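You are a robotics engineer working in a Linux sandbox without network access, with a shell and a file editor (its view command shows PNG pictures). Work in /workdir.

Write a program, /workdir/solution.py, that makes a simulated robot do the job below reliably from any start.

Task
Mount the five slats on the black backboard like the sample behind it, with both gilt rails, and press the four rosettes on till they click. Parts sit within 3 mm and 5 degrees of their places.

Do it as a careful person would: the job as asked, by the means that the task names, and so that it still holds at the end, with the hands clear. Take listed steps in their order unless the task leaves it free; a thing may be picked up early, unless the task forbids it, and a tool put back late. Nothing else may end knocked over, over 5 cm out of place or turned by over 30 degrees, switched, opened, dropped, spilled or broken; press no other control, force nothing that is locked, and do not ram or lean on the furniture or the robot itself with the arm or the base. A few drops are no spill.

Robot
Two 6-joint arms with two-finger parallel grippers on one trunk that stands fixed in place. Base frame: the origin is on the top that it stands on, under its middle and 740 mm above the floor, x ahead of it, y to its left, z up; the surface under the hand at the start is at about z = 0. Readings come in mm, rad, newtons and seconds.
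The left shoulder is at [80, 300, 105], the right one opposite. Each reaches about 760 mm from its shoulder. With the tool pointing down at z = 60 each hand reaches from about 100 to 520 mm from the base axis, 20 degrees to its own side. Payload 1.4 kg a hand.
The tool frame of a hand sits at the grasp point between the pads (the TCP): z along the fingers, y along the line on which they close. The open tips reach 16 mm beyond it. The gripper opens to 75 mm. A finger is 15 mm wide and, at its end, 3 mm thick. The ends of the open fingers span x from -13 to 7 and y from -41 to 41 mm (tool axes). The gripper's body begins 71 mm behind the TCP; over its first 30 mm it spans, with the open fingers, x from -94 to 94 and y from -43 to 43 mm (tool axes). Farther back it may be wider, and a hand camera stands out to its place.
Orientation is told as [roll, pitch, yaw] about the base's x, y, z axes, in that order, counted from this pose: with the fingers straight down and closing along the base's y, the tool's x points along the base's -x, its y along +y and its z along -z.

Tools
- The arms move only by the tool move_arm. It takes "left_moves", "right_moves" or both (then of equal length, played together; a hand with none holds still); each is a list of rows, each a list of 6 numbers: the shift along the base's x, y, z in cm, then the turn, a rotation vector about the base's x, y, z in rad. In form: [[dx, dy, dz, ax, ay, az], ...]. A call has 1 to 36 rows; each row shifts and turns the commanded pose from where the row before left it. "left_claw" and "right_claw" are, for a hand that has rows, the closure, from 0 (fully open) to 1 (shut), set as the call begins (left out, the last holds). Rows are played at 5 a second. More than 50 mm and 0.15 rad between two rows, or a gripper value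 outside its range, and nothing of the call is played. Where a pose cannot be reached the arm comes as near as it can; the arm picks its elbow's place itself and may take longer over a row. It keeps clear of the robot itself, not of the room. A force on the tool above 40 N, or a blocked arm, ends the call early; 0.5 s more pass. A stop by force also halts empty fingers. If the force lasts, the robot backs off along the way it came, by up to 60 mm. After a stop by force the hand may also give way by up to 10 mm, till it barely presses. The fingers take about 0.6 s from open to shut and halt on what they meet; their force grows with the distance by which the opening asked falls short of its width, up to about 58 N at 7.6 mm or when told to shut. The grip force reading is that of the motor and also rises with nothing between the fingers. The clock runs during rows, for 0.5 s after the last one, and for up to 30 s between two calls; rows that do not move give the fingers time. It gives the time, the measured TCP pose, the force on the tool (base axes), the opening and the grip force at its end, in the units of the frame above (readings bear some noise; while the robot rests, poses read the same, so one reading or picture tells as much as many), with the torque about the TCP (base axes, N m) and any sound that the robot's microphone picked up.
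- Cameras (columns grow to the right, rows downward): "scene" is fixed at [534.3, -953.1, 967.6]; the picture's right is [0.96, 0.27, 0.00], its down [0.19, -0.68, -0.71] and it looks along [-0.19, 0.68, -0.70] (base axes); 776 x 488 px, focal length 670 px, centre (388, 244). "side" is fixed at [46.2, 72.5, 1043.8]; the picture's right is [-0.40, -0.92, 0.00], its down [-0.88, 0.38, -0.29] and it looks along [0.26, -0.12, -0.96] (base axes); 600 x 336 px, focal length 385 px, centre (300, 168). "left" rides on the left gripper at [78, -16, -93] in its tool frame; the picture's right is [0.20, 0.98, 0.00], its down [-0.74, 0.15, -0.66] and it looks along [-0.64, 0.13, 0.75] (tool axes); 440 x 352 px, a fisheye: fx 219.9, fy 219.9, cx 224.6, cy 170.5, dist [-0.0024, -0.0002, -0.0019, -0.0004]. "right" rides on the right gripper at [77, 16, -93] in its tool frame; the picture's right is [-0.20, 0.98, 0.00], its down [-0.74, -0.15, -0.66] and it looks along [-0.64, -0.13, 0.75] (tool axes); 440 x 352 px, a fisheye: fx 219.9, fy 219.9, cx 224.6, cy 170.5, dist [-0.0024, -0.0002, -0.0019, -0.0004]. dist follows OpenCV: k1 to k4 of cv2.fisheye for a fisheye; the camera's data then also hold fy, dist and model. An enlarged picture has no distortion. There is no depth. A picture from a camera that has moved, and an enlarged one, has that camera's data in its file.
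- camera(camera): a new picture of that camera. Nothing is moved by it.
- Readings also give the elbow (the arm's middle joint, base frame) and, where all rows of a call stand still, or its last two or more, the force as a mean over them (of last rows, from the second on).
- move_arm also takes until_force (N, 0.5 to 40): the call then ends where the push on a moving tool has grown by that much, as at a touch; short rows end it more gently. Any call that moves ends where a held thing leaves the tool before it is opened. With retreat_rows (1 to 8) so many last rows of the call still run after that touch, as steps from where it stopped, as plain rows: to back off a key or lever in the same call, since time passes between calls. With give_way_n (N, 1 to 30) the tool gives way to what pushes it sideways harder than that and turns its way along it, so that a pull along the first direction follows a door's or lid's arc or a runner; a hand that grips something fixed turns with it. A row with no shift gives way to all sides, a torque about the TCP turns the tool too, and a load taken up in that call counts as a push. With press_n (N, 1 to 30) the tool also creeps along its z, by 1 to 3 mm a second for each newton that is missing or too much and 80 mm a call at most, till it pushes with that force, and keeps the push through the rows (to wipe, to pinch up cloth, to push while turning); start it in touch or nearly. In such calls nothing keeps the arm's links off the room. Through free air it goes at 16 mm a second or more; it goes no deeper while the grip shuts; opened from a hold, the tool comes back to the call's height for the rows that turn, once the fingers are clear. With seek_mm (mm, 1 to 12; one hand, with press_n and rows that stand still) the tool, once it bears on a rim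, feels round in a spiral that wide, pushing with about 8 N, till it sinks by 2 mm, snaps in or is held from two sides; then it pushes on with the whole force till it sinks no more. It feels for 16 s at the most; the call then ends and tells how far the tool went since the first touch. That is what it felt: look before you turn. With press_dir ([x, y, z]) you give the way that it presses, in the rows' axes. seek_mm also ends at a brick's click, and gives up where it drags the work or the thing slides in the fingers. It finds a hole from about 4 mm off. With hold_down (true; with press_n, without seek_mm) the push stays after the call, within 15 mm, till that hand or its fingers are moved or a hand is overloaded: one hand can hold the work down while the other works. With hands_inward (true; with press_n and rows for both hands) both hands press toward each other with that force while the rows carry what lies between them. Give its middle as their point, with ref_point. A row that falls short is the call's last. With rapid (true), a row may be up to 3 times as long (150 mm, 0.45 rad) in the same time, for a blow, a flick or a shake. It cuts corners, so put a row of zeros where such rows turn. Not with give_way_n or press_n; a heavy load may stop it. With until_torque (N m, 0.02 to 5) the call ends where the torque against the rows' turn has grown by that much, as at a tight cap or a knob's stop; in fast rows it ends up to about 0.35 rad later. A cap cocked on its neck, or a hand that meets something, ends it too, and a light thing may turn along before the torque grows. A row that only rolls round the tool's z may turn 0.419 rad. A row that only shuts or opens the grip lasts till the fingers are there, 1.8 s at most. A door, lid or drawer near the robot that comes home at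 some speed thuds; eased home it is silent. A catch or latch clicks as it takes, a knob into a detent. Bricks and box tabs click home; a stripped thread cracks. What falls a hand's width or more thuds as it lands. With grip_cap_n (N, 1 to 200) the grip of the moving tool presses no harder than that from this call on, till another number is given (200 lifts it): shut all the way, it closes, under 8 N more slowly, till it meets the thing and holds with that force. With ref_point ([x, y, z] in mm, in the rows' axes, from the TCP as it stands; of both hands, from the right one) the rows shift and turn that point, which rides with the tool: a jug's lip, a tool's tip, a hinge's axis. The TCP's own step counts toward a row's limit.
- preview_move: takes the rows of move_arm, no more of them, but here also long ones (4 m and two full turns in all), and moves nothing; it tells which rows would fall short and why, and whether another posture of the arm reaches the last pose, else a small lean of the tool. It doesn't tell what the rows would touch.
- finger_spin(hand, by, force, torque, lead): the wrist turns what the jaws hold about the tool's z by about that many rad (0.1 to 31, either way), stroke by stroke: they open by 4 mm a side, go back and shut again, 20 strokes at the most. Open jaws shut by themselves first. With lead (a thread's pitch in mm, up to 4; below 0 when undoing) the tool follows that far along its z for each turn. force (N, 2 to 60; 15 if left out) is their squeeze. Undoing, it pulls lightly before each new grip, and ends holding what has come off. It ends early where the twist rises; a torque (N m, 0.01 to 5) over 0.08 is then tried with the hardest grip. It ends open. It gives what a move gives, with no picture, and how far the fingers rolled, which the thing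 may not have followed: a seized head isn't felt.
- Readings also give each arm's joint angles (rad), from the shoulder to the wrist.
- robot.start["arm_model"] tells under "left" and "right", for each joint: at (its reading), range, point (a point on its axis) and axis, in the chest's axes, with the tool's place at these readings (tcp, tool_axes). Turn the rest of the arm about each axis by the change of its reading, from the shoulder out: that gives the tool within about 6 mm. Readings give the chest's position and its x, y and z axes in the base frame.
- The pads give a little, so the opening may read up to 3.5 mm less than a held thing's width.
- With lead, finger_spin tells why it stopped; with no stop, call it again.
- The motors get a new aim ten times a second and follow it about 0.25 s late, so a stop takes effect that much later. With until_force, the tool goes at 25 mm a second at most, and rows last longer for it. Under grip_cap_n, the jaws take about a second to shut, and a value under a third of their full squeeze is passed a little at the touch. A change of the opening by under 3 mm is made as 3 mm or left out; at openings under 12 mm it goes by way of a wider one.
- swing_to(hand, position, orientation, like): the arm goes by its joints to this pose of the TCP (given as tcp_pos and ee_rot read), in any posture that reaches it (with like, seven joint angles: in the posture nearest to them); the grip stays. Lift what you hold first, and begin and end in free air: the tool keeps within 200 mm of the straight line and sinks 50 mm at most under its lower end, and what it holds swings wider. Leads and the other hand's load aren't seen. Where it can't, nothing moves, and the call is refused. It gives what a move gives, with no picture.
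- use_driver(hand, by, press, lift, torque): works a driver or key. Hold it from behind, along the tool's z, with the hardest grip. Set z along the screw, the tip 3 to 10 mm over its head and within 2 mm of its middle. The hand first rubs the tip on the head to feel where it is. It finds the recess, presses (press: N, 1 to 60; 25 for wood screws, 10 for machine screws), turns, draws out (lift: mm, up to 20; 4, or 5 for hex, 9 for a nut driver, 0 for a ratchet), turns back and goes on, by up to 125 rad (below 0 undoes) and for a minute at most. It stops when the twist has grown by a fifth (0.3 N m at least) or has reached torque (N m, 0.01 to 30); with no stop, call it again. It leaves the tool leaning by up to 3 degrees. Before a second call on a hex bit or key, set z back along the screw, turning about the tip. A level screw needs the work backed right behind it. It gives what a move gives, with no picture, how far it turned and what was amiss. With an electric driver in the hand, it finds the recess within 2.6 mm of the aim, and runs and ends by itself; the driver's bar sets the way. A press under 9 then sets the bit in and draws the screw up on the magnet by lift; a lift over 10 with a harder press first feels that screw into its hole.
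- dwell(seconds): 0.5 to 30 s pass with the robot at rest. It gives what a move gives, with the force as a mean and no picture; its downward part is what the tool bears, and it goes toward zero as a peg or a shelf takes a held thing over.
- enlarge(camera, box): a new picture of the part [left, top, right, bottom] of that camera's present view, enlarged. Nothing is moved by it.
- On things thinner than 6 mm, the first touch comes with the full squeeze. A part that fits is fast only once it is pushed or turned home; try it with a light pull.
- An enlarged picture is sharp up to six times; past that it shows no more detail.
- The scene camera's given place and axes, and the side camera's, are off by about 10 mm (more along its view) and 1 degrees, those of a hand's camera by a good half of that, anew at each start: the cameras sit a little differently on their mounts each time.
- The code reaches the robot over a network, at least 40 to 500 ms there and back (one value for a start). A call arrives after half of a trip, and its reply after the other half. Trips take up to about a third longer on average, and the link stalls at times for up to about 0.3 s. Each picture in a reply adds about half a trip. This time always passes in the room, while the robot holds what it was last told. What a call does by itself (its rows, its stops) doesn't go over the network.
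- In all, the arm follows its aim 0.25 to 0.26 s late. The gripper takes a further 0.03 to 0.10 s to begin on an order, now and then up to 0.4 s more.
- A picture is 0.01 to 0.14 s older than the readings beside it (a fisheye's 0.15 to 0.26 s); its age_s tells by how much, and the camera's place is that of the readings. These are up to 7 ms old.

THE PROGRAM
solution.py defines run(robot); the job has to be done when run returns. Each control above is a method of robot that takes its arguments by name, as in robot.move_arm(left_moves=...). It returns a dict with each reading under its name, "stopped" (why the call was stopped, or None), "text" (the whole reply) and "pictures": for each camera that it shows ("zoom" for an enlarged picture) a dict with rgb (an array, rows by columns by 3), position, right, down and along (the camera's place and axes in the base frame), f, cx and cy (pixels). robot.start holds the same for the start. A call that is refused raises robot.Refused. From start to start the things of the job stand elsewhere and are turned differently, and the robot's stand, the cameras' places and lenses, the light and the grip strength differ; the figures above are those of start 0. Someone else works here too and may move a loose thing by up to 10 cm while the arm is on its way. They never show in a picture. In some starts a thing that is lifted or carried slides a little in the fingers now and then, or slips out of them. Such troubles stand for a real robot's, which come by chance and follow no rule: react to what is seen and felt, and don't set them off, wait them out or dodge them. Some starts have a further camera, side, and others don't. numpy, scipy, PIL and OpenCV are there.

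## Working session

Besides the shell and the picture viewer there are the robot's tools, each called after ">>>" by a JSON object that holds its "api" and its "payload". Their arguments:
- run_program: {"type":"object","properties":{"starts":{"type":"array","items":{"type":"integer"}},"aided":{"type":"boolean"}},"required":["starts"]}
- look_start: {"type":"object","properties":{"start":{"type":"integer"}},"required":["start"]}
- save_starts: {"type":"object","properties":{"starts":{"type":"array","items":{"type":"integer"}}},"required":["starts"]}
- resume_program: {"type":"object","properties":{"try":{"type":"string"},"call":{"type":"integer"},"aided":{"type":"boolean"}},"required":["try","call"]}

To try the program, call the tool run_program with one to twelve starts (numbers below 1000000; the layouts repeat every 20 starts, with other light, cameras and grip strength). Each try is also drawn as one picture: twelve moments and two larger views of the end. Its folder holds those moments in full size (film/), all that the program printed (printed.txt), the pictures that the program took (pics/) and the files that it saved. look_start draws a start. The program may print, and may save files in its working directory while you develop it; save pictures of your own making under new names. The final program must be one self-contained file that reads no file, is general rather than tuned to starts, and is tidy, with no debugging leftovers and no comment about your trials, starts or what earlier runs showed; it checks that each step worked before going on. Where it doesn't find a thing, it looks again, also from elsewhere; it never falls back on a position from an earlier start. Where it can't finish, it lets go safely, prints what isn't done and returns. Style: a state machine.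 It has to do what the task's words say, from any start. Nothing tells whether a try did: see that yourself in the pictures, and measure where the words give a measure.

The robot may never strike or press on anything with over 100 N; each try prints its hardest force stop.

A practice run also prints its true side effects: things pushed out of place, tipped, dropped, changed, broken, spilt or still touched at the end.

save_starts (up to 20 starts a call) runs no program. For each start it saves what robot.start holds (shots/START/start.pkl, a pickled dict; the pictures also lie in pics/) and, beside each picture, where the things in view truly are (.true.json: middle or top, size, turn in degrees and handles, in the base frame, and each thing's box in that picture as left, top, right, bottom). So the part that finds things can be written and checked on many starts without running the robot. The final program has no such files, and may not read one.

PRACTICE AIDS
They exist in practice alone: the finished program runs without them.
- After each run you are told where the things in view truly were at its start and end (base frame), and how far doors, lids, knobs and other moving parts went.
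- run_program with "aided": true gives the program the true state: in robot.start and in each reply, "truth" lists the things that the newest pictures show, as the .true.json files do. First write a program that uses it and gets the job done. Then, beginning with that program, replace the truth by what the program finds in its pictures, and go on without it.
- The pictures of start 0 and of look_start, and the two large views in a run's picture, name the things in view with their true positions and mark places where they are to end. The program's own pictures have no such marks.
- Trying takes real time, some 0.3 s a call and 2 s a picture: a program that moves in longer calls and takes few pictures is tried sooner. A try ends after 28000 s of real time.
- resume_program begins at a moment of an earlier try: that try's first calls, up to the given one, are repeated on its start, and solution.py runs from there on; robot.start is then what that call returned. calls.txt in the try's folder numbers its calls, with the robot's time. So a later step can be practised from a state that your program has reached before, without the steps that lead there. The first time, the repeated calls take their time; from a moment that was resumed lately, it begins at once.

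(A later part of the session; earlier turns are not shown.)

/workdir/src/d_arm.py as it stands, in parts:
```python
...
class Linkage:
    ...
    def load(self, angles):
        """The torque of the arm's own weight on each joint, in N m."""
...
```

```bash
cd /workdir; cat src/g_job.py; cat dev/hooks.py dev/build.sh dev/off.py
```

```text
# ----------------------------------------------------------------------------
# The job, as a state machine
# ----------------------------------------------------------------------------

class State(Enum):
    SURVEY = auto()
    CHOOSE = auto()
    SEARCH = auto()
    APPROACH = auto()
    GRASP = auto()
    CARRY = auto()
    ALIGN = auto()
    LOWER = auto()
    PRESS = auto()
    RELEASE = auto()
    INSPECT = auto()
    FINISH = auto()
    DONE = auto()


# Tool poses for the left arm, mirrored for the right: x, y, z, yaw and lean (degrees).
BOARD_SEARCH = [(250, 20, 110, 0, 5), (280, -30, 100, 0, 5), (280, 100, 110, 0, 5), (200, 60, 110, 0, 5)]
CALIBRATION = [(0, 90, 110, 0, 5), (30, 30, 90, 30, 10), (0, 50, 100, -15, 28), (10, 20, 90, -50, 10),
               (0, 30, 105, -95, 12), (45, 60, 88, -118, 0), (55, 90, 90, -50, 0)]
SAMPLE_VIEWS = [(70, 50, 190, 0, 45), (20, 80, 200, -10, 45)]
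TABLE_VIEWS = [(-105, 300, 105, 0, 0), (20, 290, 110, 0, 5), (130, 300, 110, 0, 5), (215, 300, 100, 0, 10)]
BOARD_VIEWS = [(0, 70, 110, 0, 5), (120, 110, 100, -10, 5), (-110, 60, 110, -40, 5)]
PARKING = (0, 340, 105, 0, 5)

LYING = np.array([15, 15, 2.5, 0.012, 0.012, 0.2])
IN_FINGERS = np.array([4, 2, 2.5, 0.04, 0.06, 0.05])
HOVER = 4.0
MOST_TRIES = 8


def station(arm, x, y, z, yaw, lean):
    return tool_pose([x, arm.side * y, z], arm.side * np.radians(yaw), np.radians(lean))


def hole_misses(shape, frame, target):
    """How far each hole lies from its place, in world axes."""
    return apply(frame, shape.holes) - apply(target, shape.holes)


class Job:
    def __init__(self, robot):
        self.arms = [Arm(robot, "left"), Arm(robot, "right")]
        self.scene = Scene()
        self.tries = Counter()
        self.part = None
        self.transfer = None
        self.parked = set()

    @property
    def arm(self):
        return self.transfer.arm

    def run(self):
        state = State.SURVEY
        while state is not State.DONE:
            state = getattr(self, state.name.lower())()

    # Moving and looking

    def travel(self, arm, goal, **options):
        """Takes the tool through free air to the goal, with the other arm out of the way."""
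        for other in self.arms:
            if other is not arm:
                self.park(other)
        self.parked.discard(arm)
        if norm(goal[:3, 3] - arm.tool[:3, 3]) < 25 and norm(twist_between(arm.tool, goal)[3:]) < 0.3:
            return arm.move(goal, **options)
        return arm.move(*way_out(arm.tool, self.scene), *way_out(goal, self.scene)[::-1], goal, **options)

    def park(self, arm):
        if arm not in self.parked:
            arm.move(*way_out(arm.tool, self.scene), station(arm, *PARKING))
            self.parked.add(arm)

    def view_from(self, arm, place):
        self.travel(arm, station(arm, *place), opening=Gripper.full_opening)
        return View(arm, self.scene)

    def close_look(self, view, guess, spread, reach):
        """Measures the current part in a view, with enlarged pictures where they help."""
        for points in self.part.shape.details:
            view.zoom(apply(guess, points))
        return view.measure(self.part, guess, spread, reach)

    def look_at_held_part(self):
        """A view with the held part measured in it, or None if the fingers have lost it."""
        arm = self.arm
        if arm.opening < self.part.shape.width - 6:
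            return None
        view = View(arm, self.scene)
        guess = view.tool @ arm.grip
        found = self.close_look(view, guess, IN_FINGERS, 4.5)
        if found is None:
            found = view.measure(self.part, guess, 3 * IN_FINGERS, 14.0)
        if found is None:
            return None
        arm.grip = inv(view.tool) @ found
        return view

    # Getting to know the arms and the scene

    def calibrate(self, arm):
        """Finds the backboard with the arm's camera and calibrates the arm on it."""
        for place in BOARD_SEARCH:
            arm.move(station(arm, *place), settle=True, opening=Gripper.full_opening)
            view = View(arm, self.scene)
            if view.find_backboard(reach=500.0):
                break
        else:
            return False
        drift = view.tool @ inv(arm.tool)
        turn = flat_pose(0, 0, 0, yaw_of(drift))
        arm.base = pose((view.tool[:3, 3] - apply(turn, arm.tool[:3, 3])) * [1, 1, 0]) @ turn
        for place in CALIBRATION:
            arm.sightings += [(arm.angles, view.camera)] if view else []
            arm.find_fingers()
            arm.calibrate()
            arm.move(station(arm, *place), settle=True)
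            view = View(arm, self.scene)
            arm.pictures.append(view.pictures[0])
            view = view if view.find_backboard(reach=30.0) else None
        arm.sightings += [(arm.angles, view.camera)] if view else []
        arm.calibrate()
        return len(arm.sightings) >= 5

    def survey(self):
        table, order = TableMap(), None
        for arm in self.arms:
            arm.set_opening(Gripper.full_opening)
        self.parked = set(self.arms)
        for arm in self.arms:
            if not self.calibrate(arm):
                print(f"The {arm.hand} hand's camera could not find the backboard.")
                return State.FINISH
            for place in SAMPLE_VIEWS:
                order = order or self.view_from(arm, place).read_sample()
            for place in TABLE_VIEWS[::-1]:
                table.add(self.view_from(arm, place))
            self.park(arm)
        if order is None:
            print("The sample could not be read.")
            return State.FINISH
        slats = [Part(Slat(colour), [seat]) for colour, seat in zip(order, Backboard.slat_seats())]
        # The outer slats come first: they have to change hands on the bare board.
        self.scene.parts = (sorted(slats, key=lambda slat: -abs(slat.seats[0][1, 3]))
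                            + [Part(Rail(), Backboard.rail_seats()) for _ in range(2)]
                            + [Part(Rosette(), Backboard.rosette_seats()) for _ in range(4)])
        for part in self.scene.parts:
            part.pose = table.find(part.shape, self.scene.part_solids())
        self.table = table
        return State.CHOOSE

    # Fetching a part

    def choose(self):
        waiting = [part for part in self.scene.parts if part.seat is None]
        if not waiting:
            return State.INSPECT
        self.part = waiting[0]
        self.tries[self.part] += 1
        if self.tries[self.part] > MOST_TRIES:
            return State.FINISH
        if self.part.pose is None:
            return State.SEARCH
        self.transfer = Planner(self.arms, self.scene, self.part).next_transfer()
        return State.APPROACH if self.transfer else State.FINISH

    def search(self):
        part, table = self.part, TableMap()
        near = np.zeros(3) if part.pose is None else part.pose[:3, 3]
        part.pose = None
        places = [(arm, place) for arm in self.arms for place in TABLE_VIEWS + BOARD_VIEWS]
        for arm, place in sorted(places, key=lambda each: norm(station(each[0], *each[1])[:3, 3] - near)):
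            table.add(self.view_from(arm, place))
            part.pose = table.find(part.shape, self.scene.part_solids())
            if part.pose is not None:
                break
        return State.CHOOSE

    def approach(self):
        part, arm = self.part, self.arm
        above = raised(part.pose @ self.transfer.grasp.pose, 30.0)
        self.travel(arm, above, opening=part.shape.width + 2 * FINGER_ROOM)
        found = self.close_look(View(arm, self.scene), part.pose, LYING, 10.0)
        if found is None:
            return State.SEARCH
        moved = norm(hole_misses(part.shape, found, part.pose), axis=1).max()
        part.pose = self.without_spin(found, part.pose)
        return State.GRASP if moved < 15.0 else State.CHOOSE

    def without_spin(self, found, like):
        """A round part's pose without the turn that only tells where its ribs stand."""
        return found @ flat_pose(0, 0, 0, yaw_of(inv(found) @ like)) if self.part.shape.pressed else found

    def grasp(self):
        part, arm, grasp = self.part, self.arm, self.transfer.grasp.pose
        arm.move(raised(part.pose @ grasp, 16.0), part.pose @ grasp, stride=10.0, settle=True)
        for _ in range(3):
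            found = self.close_look(View(arm, self.scene), part.pose, LYING / [4, 4, 1, 1, 1, 4], 4.5)
            if found is None:
                return State.SEARCH
            part.pose = self.without_spin(found, part.pose)
            if norm((part.pose @ grasp - arm.tool)[:3, 3]) < 1.5:
                break
            arm.move(part.pose @ grasp, settle=True)
        arm.grip = inv(arm.tool) @ part.pose
        arm.set_opening(0.0)
        if abs(arm.opening - part.shape.width + 1) > 4.0:
            arm.set_opening(part.shape.width + 2 * FINGER_ROOM)
            return State.CHOOSE
        arm.held, part.seat = part, None
        return State.CARRY

    # Mounting it

    def lost_part(self):
        arm = self.arm
        self.part.pose, arm.held = arm.tool @ arm.grip, None
        return State.SEARCH

    def hover_height(self):
        return HOVER + self.part.shape.plunge

    def carry(self):
        arm = self.arm
        self.travel(arm, raised(self.transfer.target @ inv(arm.grip), self.hover_height() + 4.0), settle=True)
        return State.ALIGN

    def align(self):
        arm, shape = self.arm, self.part.shape
        hover = raised(self.transfer.target, self.hover_height())
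        for _ in range(6):
            view = self.look_at_held_part()
            if view is None:
                return self.lost_part()
            view.register()
            arm.grip = self.without_spin(view.tool @ arm.grip, hover)
            misses = hole_misses(shape, arm.grip, hover)
            arm.grip = inv(view.tool) @ arm.grip
            if norm(misses[:, :2], axis=1).max() < (0.7 if self.transfer.seat is not None else 1.5) and np.abs(misses[:, 2]).max() < 2.0:
                break
            arm.move(view.aim(hover @ inv(arm.grip)), settle=True)
        self.descent = view.aim(self.transfer.target @ inv(arm.grip))
        return State.LOWER

    def lower(self):
        arm, shape = self.arm, self.part.shape
        arm.move(raised(self.descent, -1.0), stride=3.0, settle=True)
        view = self.look_at_held_part()
        if view is None:
            return self.lost_part()
        view.register()
        misses = hole_misses(shape, view.tool @ arm.grip, self.transfer.target)
        if self.transfer.seat is None or misses[:, 2].max() < 6.0:
            return State.PRESS if shape.pressed and self.transfer.seat is not None else State.RELEASE
        self.tries[self.part] += 1
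        if self.tries[self.part] > MOST_TRIES:
            return State.FINISH
        arm.move(raised(arm.tool, 14.0), stride=5.0, settle=True)
        return State.ALIGN

    def press(self):
        self.arm.play([np.zeros(6)] * 10, press_n=25, press_dir=[0, 0, -1])
        return State.RELEASE

    def release(self):
        part, arm = self.part, self.arm
        arm.set_opening(part.shape.width + 7.0)
        arm.held = None
        arm.move(raised(arm.tool, 28.0), stride=10.0)
        part.pose = self.transfer.target
        view = View(arm, self.scene)
        view.register()
        found = self.close_look(view, part.pose, LYING, 7.0)
        if found is None:
            return State.SEARCH
        misses = hole_misses(part.shape, found, part.pose)
        part.pose = self.without_spin(found, part.pose)
        if self.transfer.seat is not None and norm(misses, axis=1).max() < 2.5:
            part.pose, part.seat = found, self.transfer.seat
        return State.CHOOSE

    # Ending

    def inspect(self):
        return State.FINISH

    def finish(self):
        for arm in self.arms:
            self.park(arm)
        for part in self.scene.parts:
            if part.seat is None:
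                print(f"Not done: a {part.shape.name} is not mounted.")
        return State.DONE


def run(robot):
    Job(robot).run()


# ---- development hooks (not part of the final program) ----
import pickle as _pk, os as _os, time as _time, traceback as _tb
np.set_printoptions(precision=2, suppress=True, linewidth=220)
_F = open('trace.txt', 'w'); _os.makedirs('ov', exist_ok=True)
class _Log:
    def __init__(s, robot):
        s.r = robot; s.start = robot.start; s.items = [('start', {}, robot.start)]; s.Refused = robot.Refused; s.t = 0
    def __getattr__(s, n):
        def f(**k):
            r = getattr(s.r, n)(**k); s.items.append((n, k, r)); s.t = r.get('time_s', s.t)
            if n == 'move_arm':
                odd = [l for l in r['text'].split('\n') if not any(l.startswith(p) for p in ('time_s', 'left_', 'right_', 'chest', 'head pan', 'left joints allow', 'right joints allow'))]
                h = 'left' if 'left_moves' in k else 'right'
                _say('   mv', h[0], len(k[h + '_moves']), {a: b for a, b in k.items() if 'moves' not in a}, r[h + '_tcp_pos'], 'w', r[h + '_width'], 'F', r.get(h + '_mean force'), r['stopped'] or '', ' | '.join(odd))
            return r
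        return f
_R = [None]
def _say(*a):
    print(f'[{len(_R[0].items) - 1} {_R[0].t:.0f}s]', *a, file=_F); _F.flush()
def _p(M): return None if M is None else np.r_[M[:3, 3], np.degrees(Rotation.from_matrix(M[:3, :3]).as_euler('xyz'))]
def _draw(p, o):
    sc = 2 if p.fisheye is not None else 1.6
    im = cv2.resize(np.clip(p.rgb * 1.2, 0, 255).astype('u1'), None, fx=sc, fy=sc, interpolation=cv2.INTER_CUBIC)
    for u in p.project(o.points):
        if np.abs(u).max() < 3000: cv2.circle(im, tuple(np.round(((u + .5) * sc - .5) * 8).astype(int)), 7, (0, 255, 255), -1, cv2.LINE_AA, 3)
    return im
_fo = fit_outline; _n = [0]
def fit_outline(pictures, outline_for, *a, **k):
    f = _fo(pictures, outline_for, *a, **k); o = outline_for(f.pose).moved(f.pose); _n[0] += 1
    if len(o.points): cv2.imwrite(f'ov/{len(_R[0].items) - 1:03d}_{_n[0]:03d}.jpg', np.hstack([_draw(p, o)[:704] for p in pictures])[..., ::-1])
    _say('      fit', _n[0], round(f.support, 2), f.count); return f
def _wrap(cls, name, after):
    g = getattr(cls, name)
    def f(self, *a, **k):
        pre = getattr(self, 'tool', None) if cls is View else None
        r = g(self, *a, **k); after(self, r, pre, *a); return r
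    setattr(cls, name, f)
_wrap(View, 'measure', lambda s, r, pre, part, guess, *a: _say('    measure', part.shape.name, _p(r), 'd', None if r is None else _p(inv(guess) @ r), 'paint', None if r is None else round(float(s.paint_match(part, r)), 2)))
_wrap(View, 'register', lambda s, r, pre, *a: _say('    register', r, s.tool[:3, 3] - pre[:3, 3], np.degrees(rotation_vector(s.tool @ inv(pre)))))
_wrap(View, 'find_backboard', lambda s, r, pre, *a: _say('    board', r, s.tool[:3, 3] - pre[:3, 3], np.degrees(rotation_vector(s.tool @ inv(pre)))))
_wrap(View, 'read_sample', lambda s, r, pre: _say('    sample', r, _p(s.scene.sample)))
_wrap(Arm, 'calibrate', lambda s, r, pre: _say('    calib', np.std([twist_between(s.tool_at(q, s.errors) @ s.eye, c) * [1, 1, 1, 57, 57, 57] for q, c in s.sightings], axis=0), 'eye', s.eye[:3, 3] - s.told_eye[:3, 3], 'mount', s.errors[3, :3], 'base', _p(nudged(s.base, s.errors[2]))))
_wrap(TableMap, 'find', lambda s, r, pre, shape, *a: (_say('    find', shape.name, _p(r)), cv2.imwrite(f'ov/{len(_R[0].items) - 1:03d}_map.png', s.colours[::-1, ::-1, ::-1].astype('u1'))))
_wrap(Planner, 'next_transfer', lambda s, r, pre: _say('    plan', s.part.shape.name, r and (r.arm.hand, 'pick', (s.part.pose @ r.grasp.pose)[:3, 3], np.degrees(tool_angles(s.part.pose @ r.grasp.pose)), 'to', _p(r.target), np.degrees(tool_angles(r.target @ r.grasp.pose)), r.seat is not None, round(float(r.cost), 1))))
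_hm = hole_misses
def hole_misses(*a):
    r = _hm(*a); _say('    misses', r.ravel()); return r
for _s in State:
    if _s is not State.DONE:
        def _mk(name, g):
            def f(self):
                t = _time.process_time(); _say(name.upper(), self.part.shape.name if self.part else '')
                keep = [(a, a.robot) for a in self.arms]
                if name in _SAVE:
                    for a, _ in keep: a.robot = None
                    _pk.dump(_dump(self), open(f'job_{len(_R[0].items) - 1:03d}_{name}.pkl', 'wb'))
                    for a, r in keep: a.robot = r
                r = g(self)
                if _STOP(self, name, r): return State.DONE
                return r
            return f
        setattr(Job, _s.name.lower(), _mk(_s.name.lower(), getattr(Job, _s.name.lower())))
def _dump(job):
    return dict(arms=[{k: v for k, v in vars(a).items() if k in ('base', 'errors', 'eye', 'told_eye', 'sightings')} for a in job.arms], sample=job.scene.sample,
                parts=[(p.shape.name, p.seats, p.pose, p.seat) for p in job.scene.parts], start={k: v for k, v in _START[0].items() if k != 'pictures'})
_SAVE = ('choose',); _START = [None]
def _STOP(job, name, nxt): return False
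def run(robot):
    R = _R[0] = _Log(robot); _START[0] = robot.start
    try:
        if _RESUME:
            d = _pk.load(open(_RESUME, 'rb')); _START[0] = d['start']
            pics = _pk.load(open(_os.path.dirname(_RESUME) + '/start.pkl', 'rb'))
            R.start = pics; job = Job(R)
            for a, v in zip(job.arms, d['arms']): vars(a).update(v); a.set_opening(a.opening); a.reading = R.items[-1][2]
            job.scene.sample = d['sample']
            job.scene.parts = [Part(Slat(n.split()[0]) if 'slat' in n else Rail() if 'rail' in n else Rosette(), *rest) for n, *rest in d['parts']]
            _pk.dump(pics, open('start.pkl', 'wb'))
            state = State.CHOOSE
            while state is not State.DONE: state = getattr(job, state.name.lower())()
        else:
            _pk.dump(dict(robot.start), open('start.pkl', 'wb')); Job(R).run()
    except Exception:
        _say(_tb.format_exc()); print(_tb.format_exc())
    finally:
        _pk.dump(R.items, open('log.pkl', 'wb'))
_RESUME = None
#!/bin/bash
# usage: build.sh [final | 'extra python']
cd /workdir
if [ "$1" = final ]; then cat src/[a-g]_*.py > solution.py; else cat src/[a-g]_*.py dev/hooks.py > solution.py; printf '%b\n' "$1" >> solution.py; fi
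python -m py_compile solution.py && wc -l solution.py
# offline helpers: rebuild views from a run's log
import pickle,glob,types,sys,time
for f in sorted(glob.glob('/workdir/src/[a-g]_*.py')): exec(open(f).read())
np.set_printoptions(precision=2,suppress=True,linewidth=220)
def rundir(run): return glob.glob(f'/workdir/runs/{run}_*')[0]
class Replay:
    def __init__(s,run):
        s.dir=rundir(run);s.L=pickle.load(open(s.dir+'/log.pkl','rb'));s.start=pickle.load(open(s.dir+'/start.pkl','rb'));s.i=0
    def camera(s,camera): return s.L[s.i][2]
    def enlarge(s,camera,box): s.i+=1;return s.L[s.i][2]
    def job(s,i=10**9):
        job=Job(s);fs=[f for f in sorted(glob.glob(s.dir+'/job_*.pkl'),key=lambda f:int(f.split('_')[-2])) if int(f.split('_')[-2])<=i]
        if fs:
            d=pickle.load(open(fs[-1],'rb'))
            for a,v in zip(job.arms,d['arms']): vars(a).update(v)
            job.scene.sample=d['sample']
            job.scene.parts=[Part(Slat(n.split()[0]) if 'slat' in n else Rail() if 'rail' in n else Rosette(),*rest) for n,*rest in d['parts']]
        return job
    def view(s,job,i):
        h=s.L[i][1]['camera'];a=job.arms[h=='right'];s.i=i
        a.reading=[r for n,k,r in s.L[:i] if h+'_tcp_pos' in r][-1]
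        return View(a,job.scene)
def P(M): return None if M is None else np.r_[M[:3,3],np.degrees(Rotation.from_matrix(M[:3,:3]).as_euler('xyz'))]
def draw(p,pts,sc=2,gain=1.2):
    im=cv2.resize(np.clip(p.rgb*gain,0,255).astype('u1'),None,fx=sc,fy=sc,interpolation=cv2.INTER_CUBIC)
    for u in p.project(pts):
        if np.abs(u).max()<3000: cv2.circle(im,tuple(np.round(((u+.5)*sc-.5)*8).astype(int)),7,(0,255,255),-1,cv2.LINE_AA,3)
    return im
```

View /workdir/start0/pics/000_scene.png

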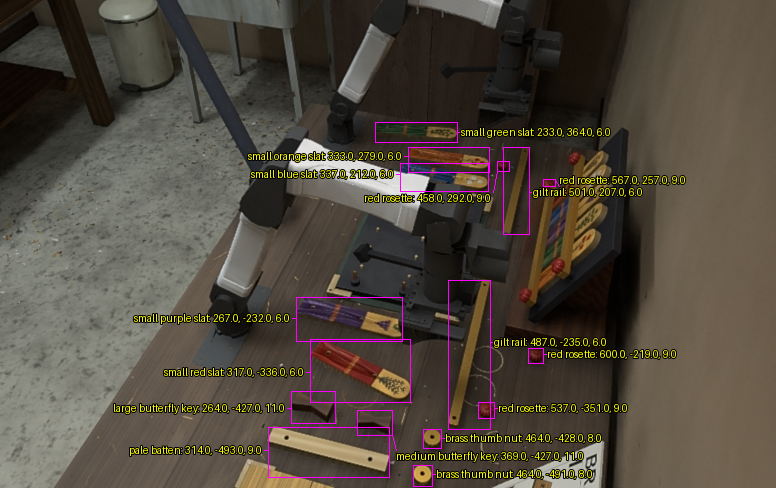

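```bash
cd /workdir; cat tmp/b2.py tmp/lm.py tmp/m.py tmp/lay.py; ls runs/008_start17 runs/008_start17/ov | head -80; grep -v '  fit' runs/008_start17/trace.txt | sed -n '1,200p' | cut -c1-260 | tail -75
```

```text
exec(open('dev/off.py').read())
R=Replay('007');job=R.job()
S=[Solid(grid([-81.5,148.5],[-165,165],[4,20]))]
for x0,sx in ((-81.5,-1),(148.5,1)):
    for sy in (1,-1):
        S+=[Solid(grid([x0+12*sx,x0-35*sx],[165*sy,177*sy],[0,18])),Solid(grid([x0+12*sx,x0],[130*sy,177*sy],[0,18]))]
def edges(s):
    c=s.corners;return np.vstack([np.linspace(a,b,int(norm(a-b)/4)+2) for a,b in itertools.combinations(c,2) if (np.abs(a-b)>1e-6).sum()==1 and min(a[2],b[2])>10])
pts=np.vstack([edges(s) for s in S]);ims=[]
for i in (6,18,33):
    v=R.view(job,i);v.register();ims.append(draw(v.pictures[0],apply(inv(v.camera),pts)))
R2=Replay('008');v=R2.view(job,55);ims.append(draw(v.pictures[0],apply(inv(v.camera),pts)))
cv2.imwrite('tmp/a.png',np.vstack([np.hstack(ims[:2])[:500],np.hstack(ims[2:])[:500]])[...,::-1])
import sys,cv2,numpy as np,pickle,glob
# usage: lm.py run out cols scale idx...
L=pickle.load(open(glob.glob(f'runs/{sys.argv[1]}*/log.pkl')[0],'rb'))
out=sys.argv[2];cols=int(sys.argv[3]);sc=float(sys.argv[4]);ids=[int(i) for i in sys.argv[5:]]
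g=[list(L[i][2]['pictures'].values())[0]['rgb'][...,::-1] for i in ids]
g=[cv2.resize(i,None,fx=sc,fy=sc,interpolation=cv2.INTER_AREA if sc<1 else cv2.INTER_CUBIC) for i in g]
H=max(i.shape[0] for i in g);W=max(i.shape[1] for i in g);R=(len(g)+cols-1)//cols
o=np.zeros((R*H,cols*W,3),np.uint8)
for j,i in enumerate(g):
    i=i.copy();cv2.putText(i,str(ids[j]),(3,14),0,0.5,(0,255,255),1)
    o[j//cols*H:j//cols*H+i.shape[0],j%cols*W:j%cols*W+i.shape[1]]=i
cv2.imwrite(out,o)
import sys,cv2,numpy as np
# usage: m.py out cols scale files...
out=sys.argv[1];cols=int(sys.argv[2]);sc=float(sys.argv[3]);g=[cv2.imread(f) for f in sys.argv[4:]]
g=[cv2.resize(i,None,fx=sc,fy=sc,interpolation=cv2.INTER_AREA if sc<1 else cv2.INTER_CUBIC) for i in g]
H=max(i.shape[0] for i in g);W=max(i.shape[1] for i in g);R=(len(g)+cols-1)//cols
o=np.zeros((R*H,cols*W,3),np.uint8)
for j,i in enumerate(g):
    i=i.copy();cv2.putText(i,sys.argv[4+j].split('/')[-1][:-4],(3,14),0,0.5,(0,255,255),1)
    o[j//cols*H:j//cols*H+i.shape[0],j%cols*W:j%cols*W+i.shape[1]]=i
cv2.imwrite(out,o)
import json,glob
names=set()
for s in range(20):
    T={}
    for f in glob.glob(f'shots/{s}/pics/*.true.json'):
        j=json.load(open(f))
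        for t in j['things']:
            T[(t['name'],tuple(t['centre']))]=t
            names.add((t['name'],tuple(t['size']),tuple(sorted(t.keys()))))
    print(s,'; '.join(f"{n.replace('small ','').replace(' slat','').replace('gilt ','').replace('red ros','ros')[:6]} {c[0]:.0f},{c[1]:.0f},{t['yaw']:.0f}" for (n,c),t in sorted(T.items(),key=lambda x:x[0]) if 'slat' in n or 'rail' in n or 'rosette' in n))
for n in sorted(names): print(n[:2])
runs/008_start17:
calls.txt
film
film.png
job_002_choose.pkl
job_020_choose.pkl
job_033_choose.pkl
job_050_choose.pkl
job_062_choose.pkl
job_066_choose.pkl
log.pkl
ov
pics
printed.txt
solution.py
start.pkl
trace.txt

runs/008_start17/ov:
005_001.jpg
007_002.jpg
011_003.jpg
011_004.jpg
013_005.jpg
013_006.jpg
015_007.jpg
015_008.jpg
017_009.jpg
017_010.jpg
020_011.jpg
020_012.jpg
023_013.jpg
025_014.jpg
028_015.jpg
028_016.jpg
030_017.jpg
030_018.jpg
033_019.jpg
033_020.jpg
036_021.jpg
038_022.jpg
040_023.jpg
043_024.jpg
043_025.jpg
045_026.jpg
045_027.jpg
047_028.jpg
047_029.jpg
050_030.jpg
050_031.jpg
053_032.jpg
055_033.jpg
057_034.jpg
059_035.jpg
064_036.jpg
066_map.png
[28 236s]     misses [0.35 0.51 1.9  0.35 0.47 1.41]
[28 236s] LOWER orange slat
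[29 242s]    mv l 24 {} [252.7, -30.8, 39.3] w 39.0 F [-0.98, 1.16, -0.8]  
[30 242s]     measure orange slat [-1.11 25.74 20.1  -0.78  0.32  0.02] d [-0.06 -0.04  0.07 -0.31  0.42  0.05] paint 0.87
[30 242s]     register True [ 0.34 -0.08  0.5 ] [ 0.17 -0.08 -0.05]
[30 242s]     misses [-0.74 -1.26  0.79 -0.75 -1.31  0.39]
[30 242s] RELEASE orange slat
[31 245s]    mv l 3 {'left_claw': 0.3733333333333333} [253.3, -31.5, 39.9] w 47.0 F [-0.79, 0.98, -0.29]  
[32 247s]    mv l 5 {} [253.5, -30.7, 64.4] w 47.0 F [-0.82, 0.66, -0.92]  
[33 247s]     register True [ 0.09 -0.59  0.22] [ 0.21 -0.02 -0.13]
[33 247s]     measure orange slat [-0.68 25.7  20.42  0.    0.68  0.05] d [-0.68 -1.3   0.42  0.    0.68  0.05] paint 0.87
[33 247s]     misses [-0.68 -1.34  0.98 -0.68 -1.26 -0.15]
[33 247s] CHOOSE orange slat
[33 247s]     plan orange slat ('right', 'pick', array([ 1.64, 25.7 , 38.55]), array([0.05, 9.32, 0.  ]), 'to', array([   0., -108.,   20.,    0.,    0.,    0.]), array([ 0., 10.,  0.]), True, 1.1)
[33 247s] APPROACH orange slat
[34 252s]    mv l 15 {} [250.2, 274.1, 104.8] w 47.0 F [1.75, -0.77, 0.88]  
[35 256s]    mv r 19 {'right_claw': 0.31999999999999995} [251.7, -38.5, 73.3] w 51.2 F [0.02, -0.71, 0.83]  
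[36 256s]     measure orange slat [-1.32 27.15 20.24  0.02  0.52 -0.  ] d [-0.64  1.45 -0.18  0.02 -0.15 -0.05] paint 0.91
[36 256s]     misses [-0.64  1.5  -0.3  -0.64  1.41 -0.05]
[36 256s] GRASP orange slat
[37 262s]    mv r 22 {} [253.0, -39.2, 39.9] w 51.2 F [-0.61, -1.21, 0.44]  
[38 262s]     measure orange slat [-0.88 26.32 19.86  0.22  0.32 -0.13] d [ 0.44 -0.83 -0.38  0.2  -0.21 -0.13] paint 0.88
[39 268s]    mv r 19 {} [252.5, -39.0, 39.6] w 51.2 F [0.77, 0.6, 1.06]  
[40 268s]     measure orange slat [-1.45 27.04 20.08  0.32  0.25  0.05] d [-0.57  0.73  0.21  0.1  -0.07  0.18] paint 0.89
[41 270s]    mv r 3 {'right_claw': 1.0} [253.0, -39.2, 39.3] w 39.2 F [-0.23, -0.07, 1.08]  
[41 270s] CARRY orange slat
[42 277s]    mv r 29 {} [249.9, -172.5, 52.3] w 39.2 F [-0.45, -0.3, -1.14]  
[42 277s] ALIGN orange slat
[43 277s]     measure orange slat [  -2.8  -108.67   34.92   -0.08    0.29    0.4 ] d [-0.07 -0.94  0.16  0.23 -0.09  0.26] paint 0.91
[43 277s]     register True [0.02 0.18 0.12] [ 0.02  0.12 -0.01]
[43 277s]     misses [-2.81 -0.8   2.39 -2.82 -0.15  1.7 ]
[44 283s]    mv r 19 {} [252.8, -171.7, 50.2] w 39.2 F [-1.17, -0.88, -1.17]  
[45 283s]     measure orange slat [  -0.39 -107.63   32.5    -0.05   -0.07   -0.14] d [ 0.05 -0.09 -0.1  -0.03 -0.03 -0.13] paint 0.91
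[45 283s]     register True [ 0.44 -0.38  0.39] [-0.04  0.05 -0.07]
[45 283s]     misses [ 0.03  0.16 -0.13  0.03 -0.2  -0.09]
[45 283s] LOWER orange slat
[46 289s]    mv r 23 {} [253.1, -171.0, 37.7] w 39.0 F [0.12, -0.04, 0.14]  
[47 289s]     measure orange slat [   0.69 -107.2    20.41    0.25    0.06   -0.04] d [-0.1   0.04  0.13  0.04  0.3  -0.1 ] paint 0.89
[47 289s]     register True [-0.38 -0.3   0.12] [ 0.02  0.18 -0.03]
[47 289s]     misses [0.26 0.57 0.74 0.26 0.44 0.34]
[47 289s] RELEASE orange slat
[48 291s]    mv r 3 {'right_claw': 0.3733333333333333} [253.1, -171.0, 37.7] w 47.0 F [0.35, 0.28, 0.45]  
[49 293s]    mv r 5 {} [253.4, -171.7, 63.2] w 47.0 F [0.23, 0.44, -1.46]  
[50 293s]     register True [-0.12  0.26  0.14] [0.01 0.14 0.13]
[50 293s]     measure orange slat [   0.34 -107.58   20.07    0.04    0.24   -0.24] d [ 0.34  0.42  0.07  0.04  0.24 -0.24] paint 0.92
[50 293s]     misses [ 0.34  0.62  0.27  0.34  0.23 -0.13]
[50 293s] CHOOSE orange slat
[50 293s]     plan blue slat ('left', 'pick', array([-71. , 207. ,  18.5]), array([ 0., -0.,  0.]), 'to', array([ 0., 54., 20.,  0.,  0.,  0.]), array([ 0., -0.,  0.]), True, 16.5)
[50 293s] APPROACH blue slat
[51 299s]    mv r 12 {} [250.8, -400.3, 104.2] w 47.0 F [-1.92, 0.83, -1.62]  
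[52 302s]    mv l 13 {'left_claw': 0.31999999999999995} [176.8, 148.0, 48.3] w 51.0 F [-0.26, -0.04, 1.0]  
[53 302s]     measure blue slat [-76.17 204.5    0.79  -0.04   0.01   1.75] d [-1.17 -2.5   0.79 -0.04  0.01  1.75] paint 0.89
[53 302s]     misses [-1.15 -3.95  0.79 -1.19 -1.05  0.78]
[53 302s] GRASP blue slat
[54 308s]    mv l 22 {} [175.2, 146.2, 30.3] w 50.8 F [2.22, 2.21, 13.63]  
[55 308s]     measure blue slat [-76.63 203.99   0.31  -0.16  -0.05   1.62] d [-0.48 -0.49 -0.48 -0.11 -0.06 -0.14] paint 0.88
[56 314s]    mv l 19 {} [174.7, 146.4, 28.4] w 50.5 F [3.07, 6.69, 26.18]  
[57 314s]     measure blue slat [-77.   204.54  -1.86  -0.18   0.22   1.7 ] d [-0.35  0.56 -2.17 -0.02  0.27  0.09] paint 0.88
[58 317s]    mv l 19 {} [169.0, 150.7, 33.1] w 51.0 F None stopped in row 5 (left hand): the force on the tool passed its limit at 52 N (the readings are from after the stop); the commanded pose is now the measured one stops so far: 1, the hardest at 52 N | st
[59 317s]     measure blue slat [-81.39 208.12   0.83  -0.07   0.75   1.68] d [-4.29  3.71  2.69  0.11  0.53 -0.02] paint 0.88
[60 322s]    mv l 19 {} [173.8, 146.3, 29.5] w 50.5 F [1.39, 4.64, 19.09]  stops so far: 1, the hardest at 52 N
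[61 324s]    mv l 3 {'left_claw': 1.0} [173.2, 149.3, 28.6] w 0.0 F [0.78, 3.12, 16.56]  stops so far: 1, the hardest at 52 N
[62 326s]    mv l 3 {'left_claw': 0.31999999999999995} [172.6, 150.0, 29.5] w 50.8 F [0.59, -0.35, 0.58]  stops so far: 1, the hardest at 52 N
[62 326s] CHOOSE blue slat
[62 326s]     plan blue slat ('left', 'pick', array([-77.15, 208.27,  19.28]), array([ 1.68, -0.75, -0.07]), 'to', array([ 0., 54., 20.,  0.,  0.,  0.]), array([ 0., -0.,  0.]), True, 12.6)
[62 326s] APPROACH blue slat
[63 329s]    mv l 3 {'left_claw': 0.31999999999999995} [172.3, 147.4, 29.3] w 50.5 F [0.93, 1.65, 0.95]  stops so far: 1, the hardest at 52 N
[64 329s]     measure blue slat None d None paint None
[64 329s] SEARCH blue slat
[65 333s]    mv l 11 {'left_claw': 0.0} [147.2, 234.3, 102.7] w 74.8 F [0.32, -1.46, 0.6]  stops so far: 1, the hardest at 52 N
[66 333s]     find blue slat [-78. 201.   0.   0.   0.   0.]
[66 333s] CHOOSE blue slat
[66 333s]     plan blue slat None
[66 333s] FINISH blue slat
[67 338s]    mv l 8 {} [243.2, 274.8, 99.9] w 74.8 F [-2.28, -0.84, -0.92]  stops so far: 1, the hardest at 52 N
```

```bash
cd /workdir; sed -i 's/^R2=Replay.*/R2=Replay("008");job2=R2.job(50);v=R2.view(job2,53);ims.append(draw(v.pictures[0],apply(inv(v.camera),pts)))/' tmp/b2.py; python tmp/b2.py; python tmp/lay.py | head -20; python - <<'E'
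import json
j=json.load(open('shots/17/pics/000_scene.true.json'))
for t in j['things']: print({k:v for k,v in t.items() if k!='box'})
print([k for k in j])
E
```

```text
0 rail 487,-235,-89; rail 501,207,-90; rosett 458,292,106; rosett 537,-351,88; rosett 567,257,118; rosett 600,-219,73; blue 337,212,-89; green 233,364,-82; orange 333,279,-88; purple 267,-232,-91; red 317,-336,-104
1 rail 428,224,-90; rail 447,-140,-90; rosett 480,280,122; rosett 545,-234,108; rosett 553,230,64; rosett 572,-179,116; blue 237,253,-88; green 265,415,-94; orange 282,325,-95; purple 263,-180,-98; red 325,-271,-85
2 rail 432,-144,-91; rail 450,219,-85; rosett 526,299,-44; rosett 528,-230,79; rosett 573,-181,107; rosett 594,230,-112; blue 240,266,-87; green 220,432,-89; orange 311,354,-97; purple 280,-191,-87; red 266,-260,-93
3 rail 491,-206,-84; rail 498,166,-90; rosett 434,-346,87; rosett 549,189,26; rosett 549,320,-129; rosett 554,-241,98; blue 327,220,-92; green 392,365,90; orange 278,284,-90; purple 278,-237,-92; red 285,-323,-93
4 rail 477,125,-90; rail 484,-248,-90; rosett 557,-279,91; rosett 603,154,-62; rosett 614,-261,121; rosett 615,210,115; blue 252,145,-94; green 263,307,-95; orange 222,225,-87; purple 352,-280,-91; red 335,-380,-94
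5 rail 486,-223,-96; rail 494,176,-90; rosett 557,274,112; rosett 559,-223,119; rosett 622,206,112; rosett 632,-232,161; blue 316,217,-91; green 311,373,-86; orange 342,295,-93; purple 340,-231,-93; red 260,-332,-101
6 rail 475,158,-88; rail 486,-230,-88; rosett 441,-293,111; rosett 552,258,-27; rosett 553,195,36; rosett 576,-274,80; blue 290,159,-92; green 310,317,-89; orange 320,246,-90; purple 270,-286,-86; red 283,-384,-90
7 rail 484,-95,-93; rail 512,253,-91; rosett 535,-174,74; rosett 599,321,94; rosett 608,-143,-37; rosett 657,289,83; blue 330,312,-99; green 310,452,-93; orange 312,388,-92; purple 263,-139,-81; red 272,-250,-77
8 rail 493,151,-85; rail 497,-245,-90; rosett 440,-356,102; rosett 576,184,-3; rosett 585,-354,-29; rosett 590,132,106; blue 313,176,-91; green 323,314,-87; orange 238,238,-89; purple 287,-284,-91; red 287,-383,-73
9 rail 495,-83,-90; rail 505,292,-88; rosett 551,390,88; rosett 589,-231,89; rosett 618,306,-172; rosett 621,-134,83; blue 262,306,-95; green 288,474,-93; orange 352,386,-90; purple 364,-121,-93; red 244,-192,-84
10 rail 492,-121,-90; rail 501,322,-94; rosett 453,425,99; rosett 552,-164,-14; rosett 559,340,107; rosett 632,-111,68; blue 322,302,-93; green 297,463,-96; orange 277,368,-93; purple 257,-139,-87; red 310,-219,-97
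11 rail 481,165,-87; rail 512,-233,-89; rosett 532,190,122; rosett 559,311,87; rosett 594,-256,92; rosett 659,-255,63; blue 349,224,-94; green 309,369,102; orange 312,288,-92; purple 368,-231,-92; red 375,-314,-77
12 rail 491,-69,-83; rail 497,266,-90; rosett 449,293,86; rosett 562,-212,90; rosett 564,290,65; rosett 588,-158,73; blue 267,304,-85; green 308,465,-82; orange 378,383,-83; purple 284,-138,-95; red 236,-227,-80
13 rail 498,-134,-93; rail 513,290,-90; rosett 447,383,88; rosett 565,-219,91; rosett 591,-140,66; rosett 631,294,83; blue 344,298,-89; green 321,449,-91; orange 242,377,-87; purple 324,-137,-92; red 212,-209,-89
14 rail 480,-189,-90; rail 498,223,-93; rosett 542,-280,60; rosett 586,-228,-129; rosett 600,237,-144; rosett 640,186,102; blue 322,202,-87; green 261,370,-83; orange 362,297,-92; purple 324,-230,-86; red 305,-318,-90
15 rail 479,249,-92; rail 506,-97,-89; rosett 566,-105,73; rosett 568,314,103; rosett 570,-203,117; rosett 582,390,76; blue 294,303,-96; green 320,459,91; orange 264,387,-100; purple 325,-143,98; red 246,-234,-83
16 rail 433,-171,-96; rail 442,214,-89; rosett 494,-303,86; rosett 523,252,119; rosett 532,-208,78; rosett 627,261,119; blue 279,259,-93; green 243,411,-89; orange 210,337,-91; purple 274,-184,-86; red 251,-301,-78
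17 rail 429,104,-88; rail 449,-257,-86; rosett 477,79,-27; rosett 484,199,80; rosett 532,-265,-66; rosett 588,-286,97; blue 196,143,-88; green 232,307,-86; orange 284,206,-92; purple 308,-286,-85; red 231,-394,-70
18 rail 491,-120,-95; rail 492,246,-88; rosett 436,-134,92; rosett 570,-191,51; rosett 589,368,119; rosett 610,300,108; blue 270,303,-97; green 294,472,-92; orange 252,391,-101; purple 292,-137,-96; red 298,-224,-78
19 rail 483,187,-87; rail 502,-177,-89; rosett 434,291,99; rosett 444,-234,116; rosett 555,-304,129; rosett 593,201,104; blue 310,211,-80; green 289,357,-84; orange 310,290,-90; purple 254,-239,-98; red 376,-346,-90
{'name': 'small red slat', 'centre': [231.0, -394.0, 6.0], 'size': [40.0, 186.0, 12.0], 'yaw': -70.0, 'tilt': 0, 'foot_top_z': [0.0, 12.0]}
{'name': 'small blue slat', 'centre': [196.0, 143.0, 6.0], 'size': [40.0, 197.0, 12.0], 'yaw': -88.0, 'tilt': 0, 'foot_top_z': [0.0, 12.0]}
{'name': 'small purple slat', 'centre': [308.0, -286.0, 6.0], 'size': [40.0, 206.0, 12.0], 'yaw': -85.0, 'tilt': 0, 'foot_top_z': [0.0, 12.0]}
{'name': 'small green slat', 'centre': [232.0, 307.0, 6.0], 'size': [40.0, 197.0, 12.0], 'yaw': -86.0, 'tilt': 0, 'foot_top_z': [0.0, 12.0]}
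{'name': 'small orange slat', 'centre': [284.0, 206.0, 6.0], 'size': [40.0, 186.0, 12.0], 'yaw': -92.0, 'tilt': 0, 'foot_top_z': [0.0, 12.0]}
{'name': 'gilt rail', 'centre': [429.0, 104.0, 6.0], 'size': [320.0, 16.0, 12.0], 'yaw': -88.0, 'tilt': 0, 'foot_top_z': [0.0, 12.0]}
{'name': 'gilt rail', 'centre': [449.0, -257.0, 6.0], 'size': [320.0, 16.0, 12.0], 'yaw': -86.0, 'tilt': 0, 'foot_top_z': [0.0, 12.0]}
{'name': 'red rosette', 'centre': [477.0, 79.0, 9.0], 'size': [24.0, 24.0, 17.0], 'yaw': -27.0, 'tilt': 0, 'foot_top_z': [0.0, 17.0]}
{'name': 'red rosette', 'centre': [484.0, 199.0, 9.0], 'size': [24.0, 24.0, 17.0], 'yaw': 80.0, 'tilt': 0, 'foot_top_z': [0.0, 17.0]}
{'name': 'red rosette', 'centre': [532.0, -265.0, 9.0], 'size': [24.0, 24.0, 17.0], 'yaw': -66.0, 'tilt': 0, 'foot_top_z': [0.0, 17.0]}
{'name': 'red rosette', 'centre': [588.0, -286.0, 9.0], 'size': [24.0, 24.0, 17.0], 'yaw': 97.0, 'tilt': 0, 'foot_top_z': [0.0, 17.0]}
{'name': 'brass thumb nut', 'centre': [414.0, -478.0, 8.0], 'size': [28.0, 28.0, 16.0], 'yaw': 90.0, 'tilt': 0, 'foot_top_z': [0.0, 16.0]}
{'name': 'medium butterfly key', 'centre': [319.0, -477.0, 11.0], 'size': [24.0, 53.0, 22.0], 'yaw': -86.0, 'tilt': 0, 'foot_top_z': [0.0, 22.0]}
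{'name': 'brass thumb nut', 'centre': [414.0, -541.0, 8.0], 'size': [28.0, 28.0, 16.0], 'yaw': 90.0, 'tilt': 0, 'foot_top_z': [0.0, 16.0]}
{'name': 'large butterfly key', 'centre': [214.0, -477.0, 11.0], 'size': [27.0, 64.0, 22.0], 'yaw': -95.0, 'tilt': 0, 'foot_top_z': [0.0, 22.0]}
{'name': 'black backboard', 'centre': [279.0, -62.0, 29.0], 'size': [330.0, 230.0, 49.0], 'yaw': -90.0, 'tilt': 0, 'foot_top_z': [4.0, 53.0]}
['time_s', 'things']
```

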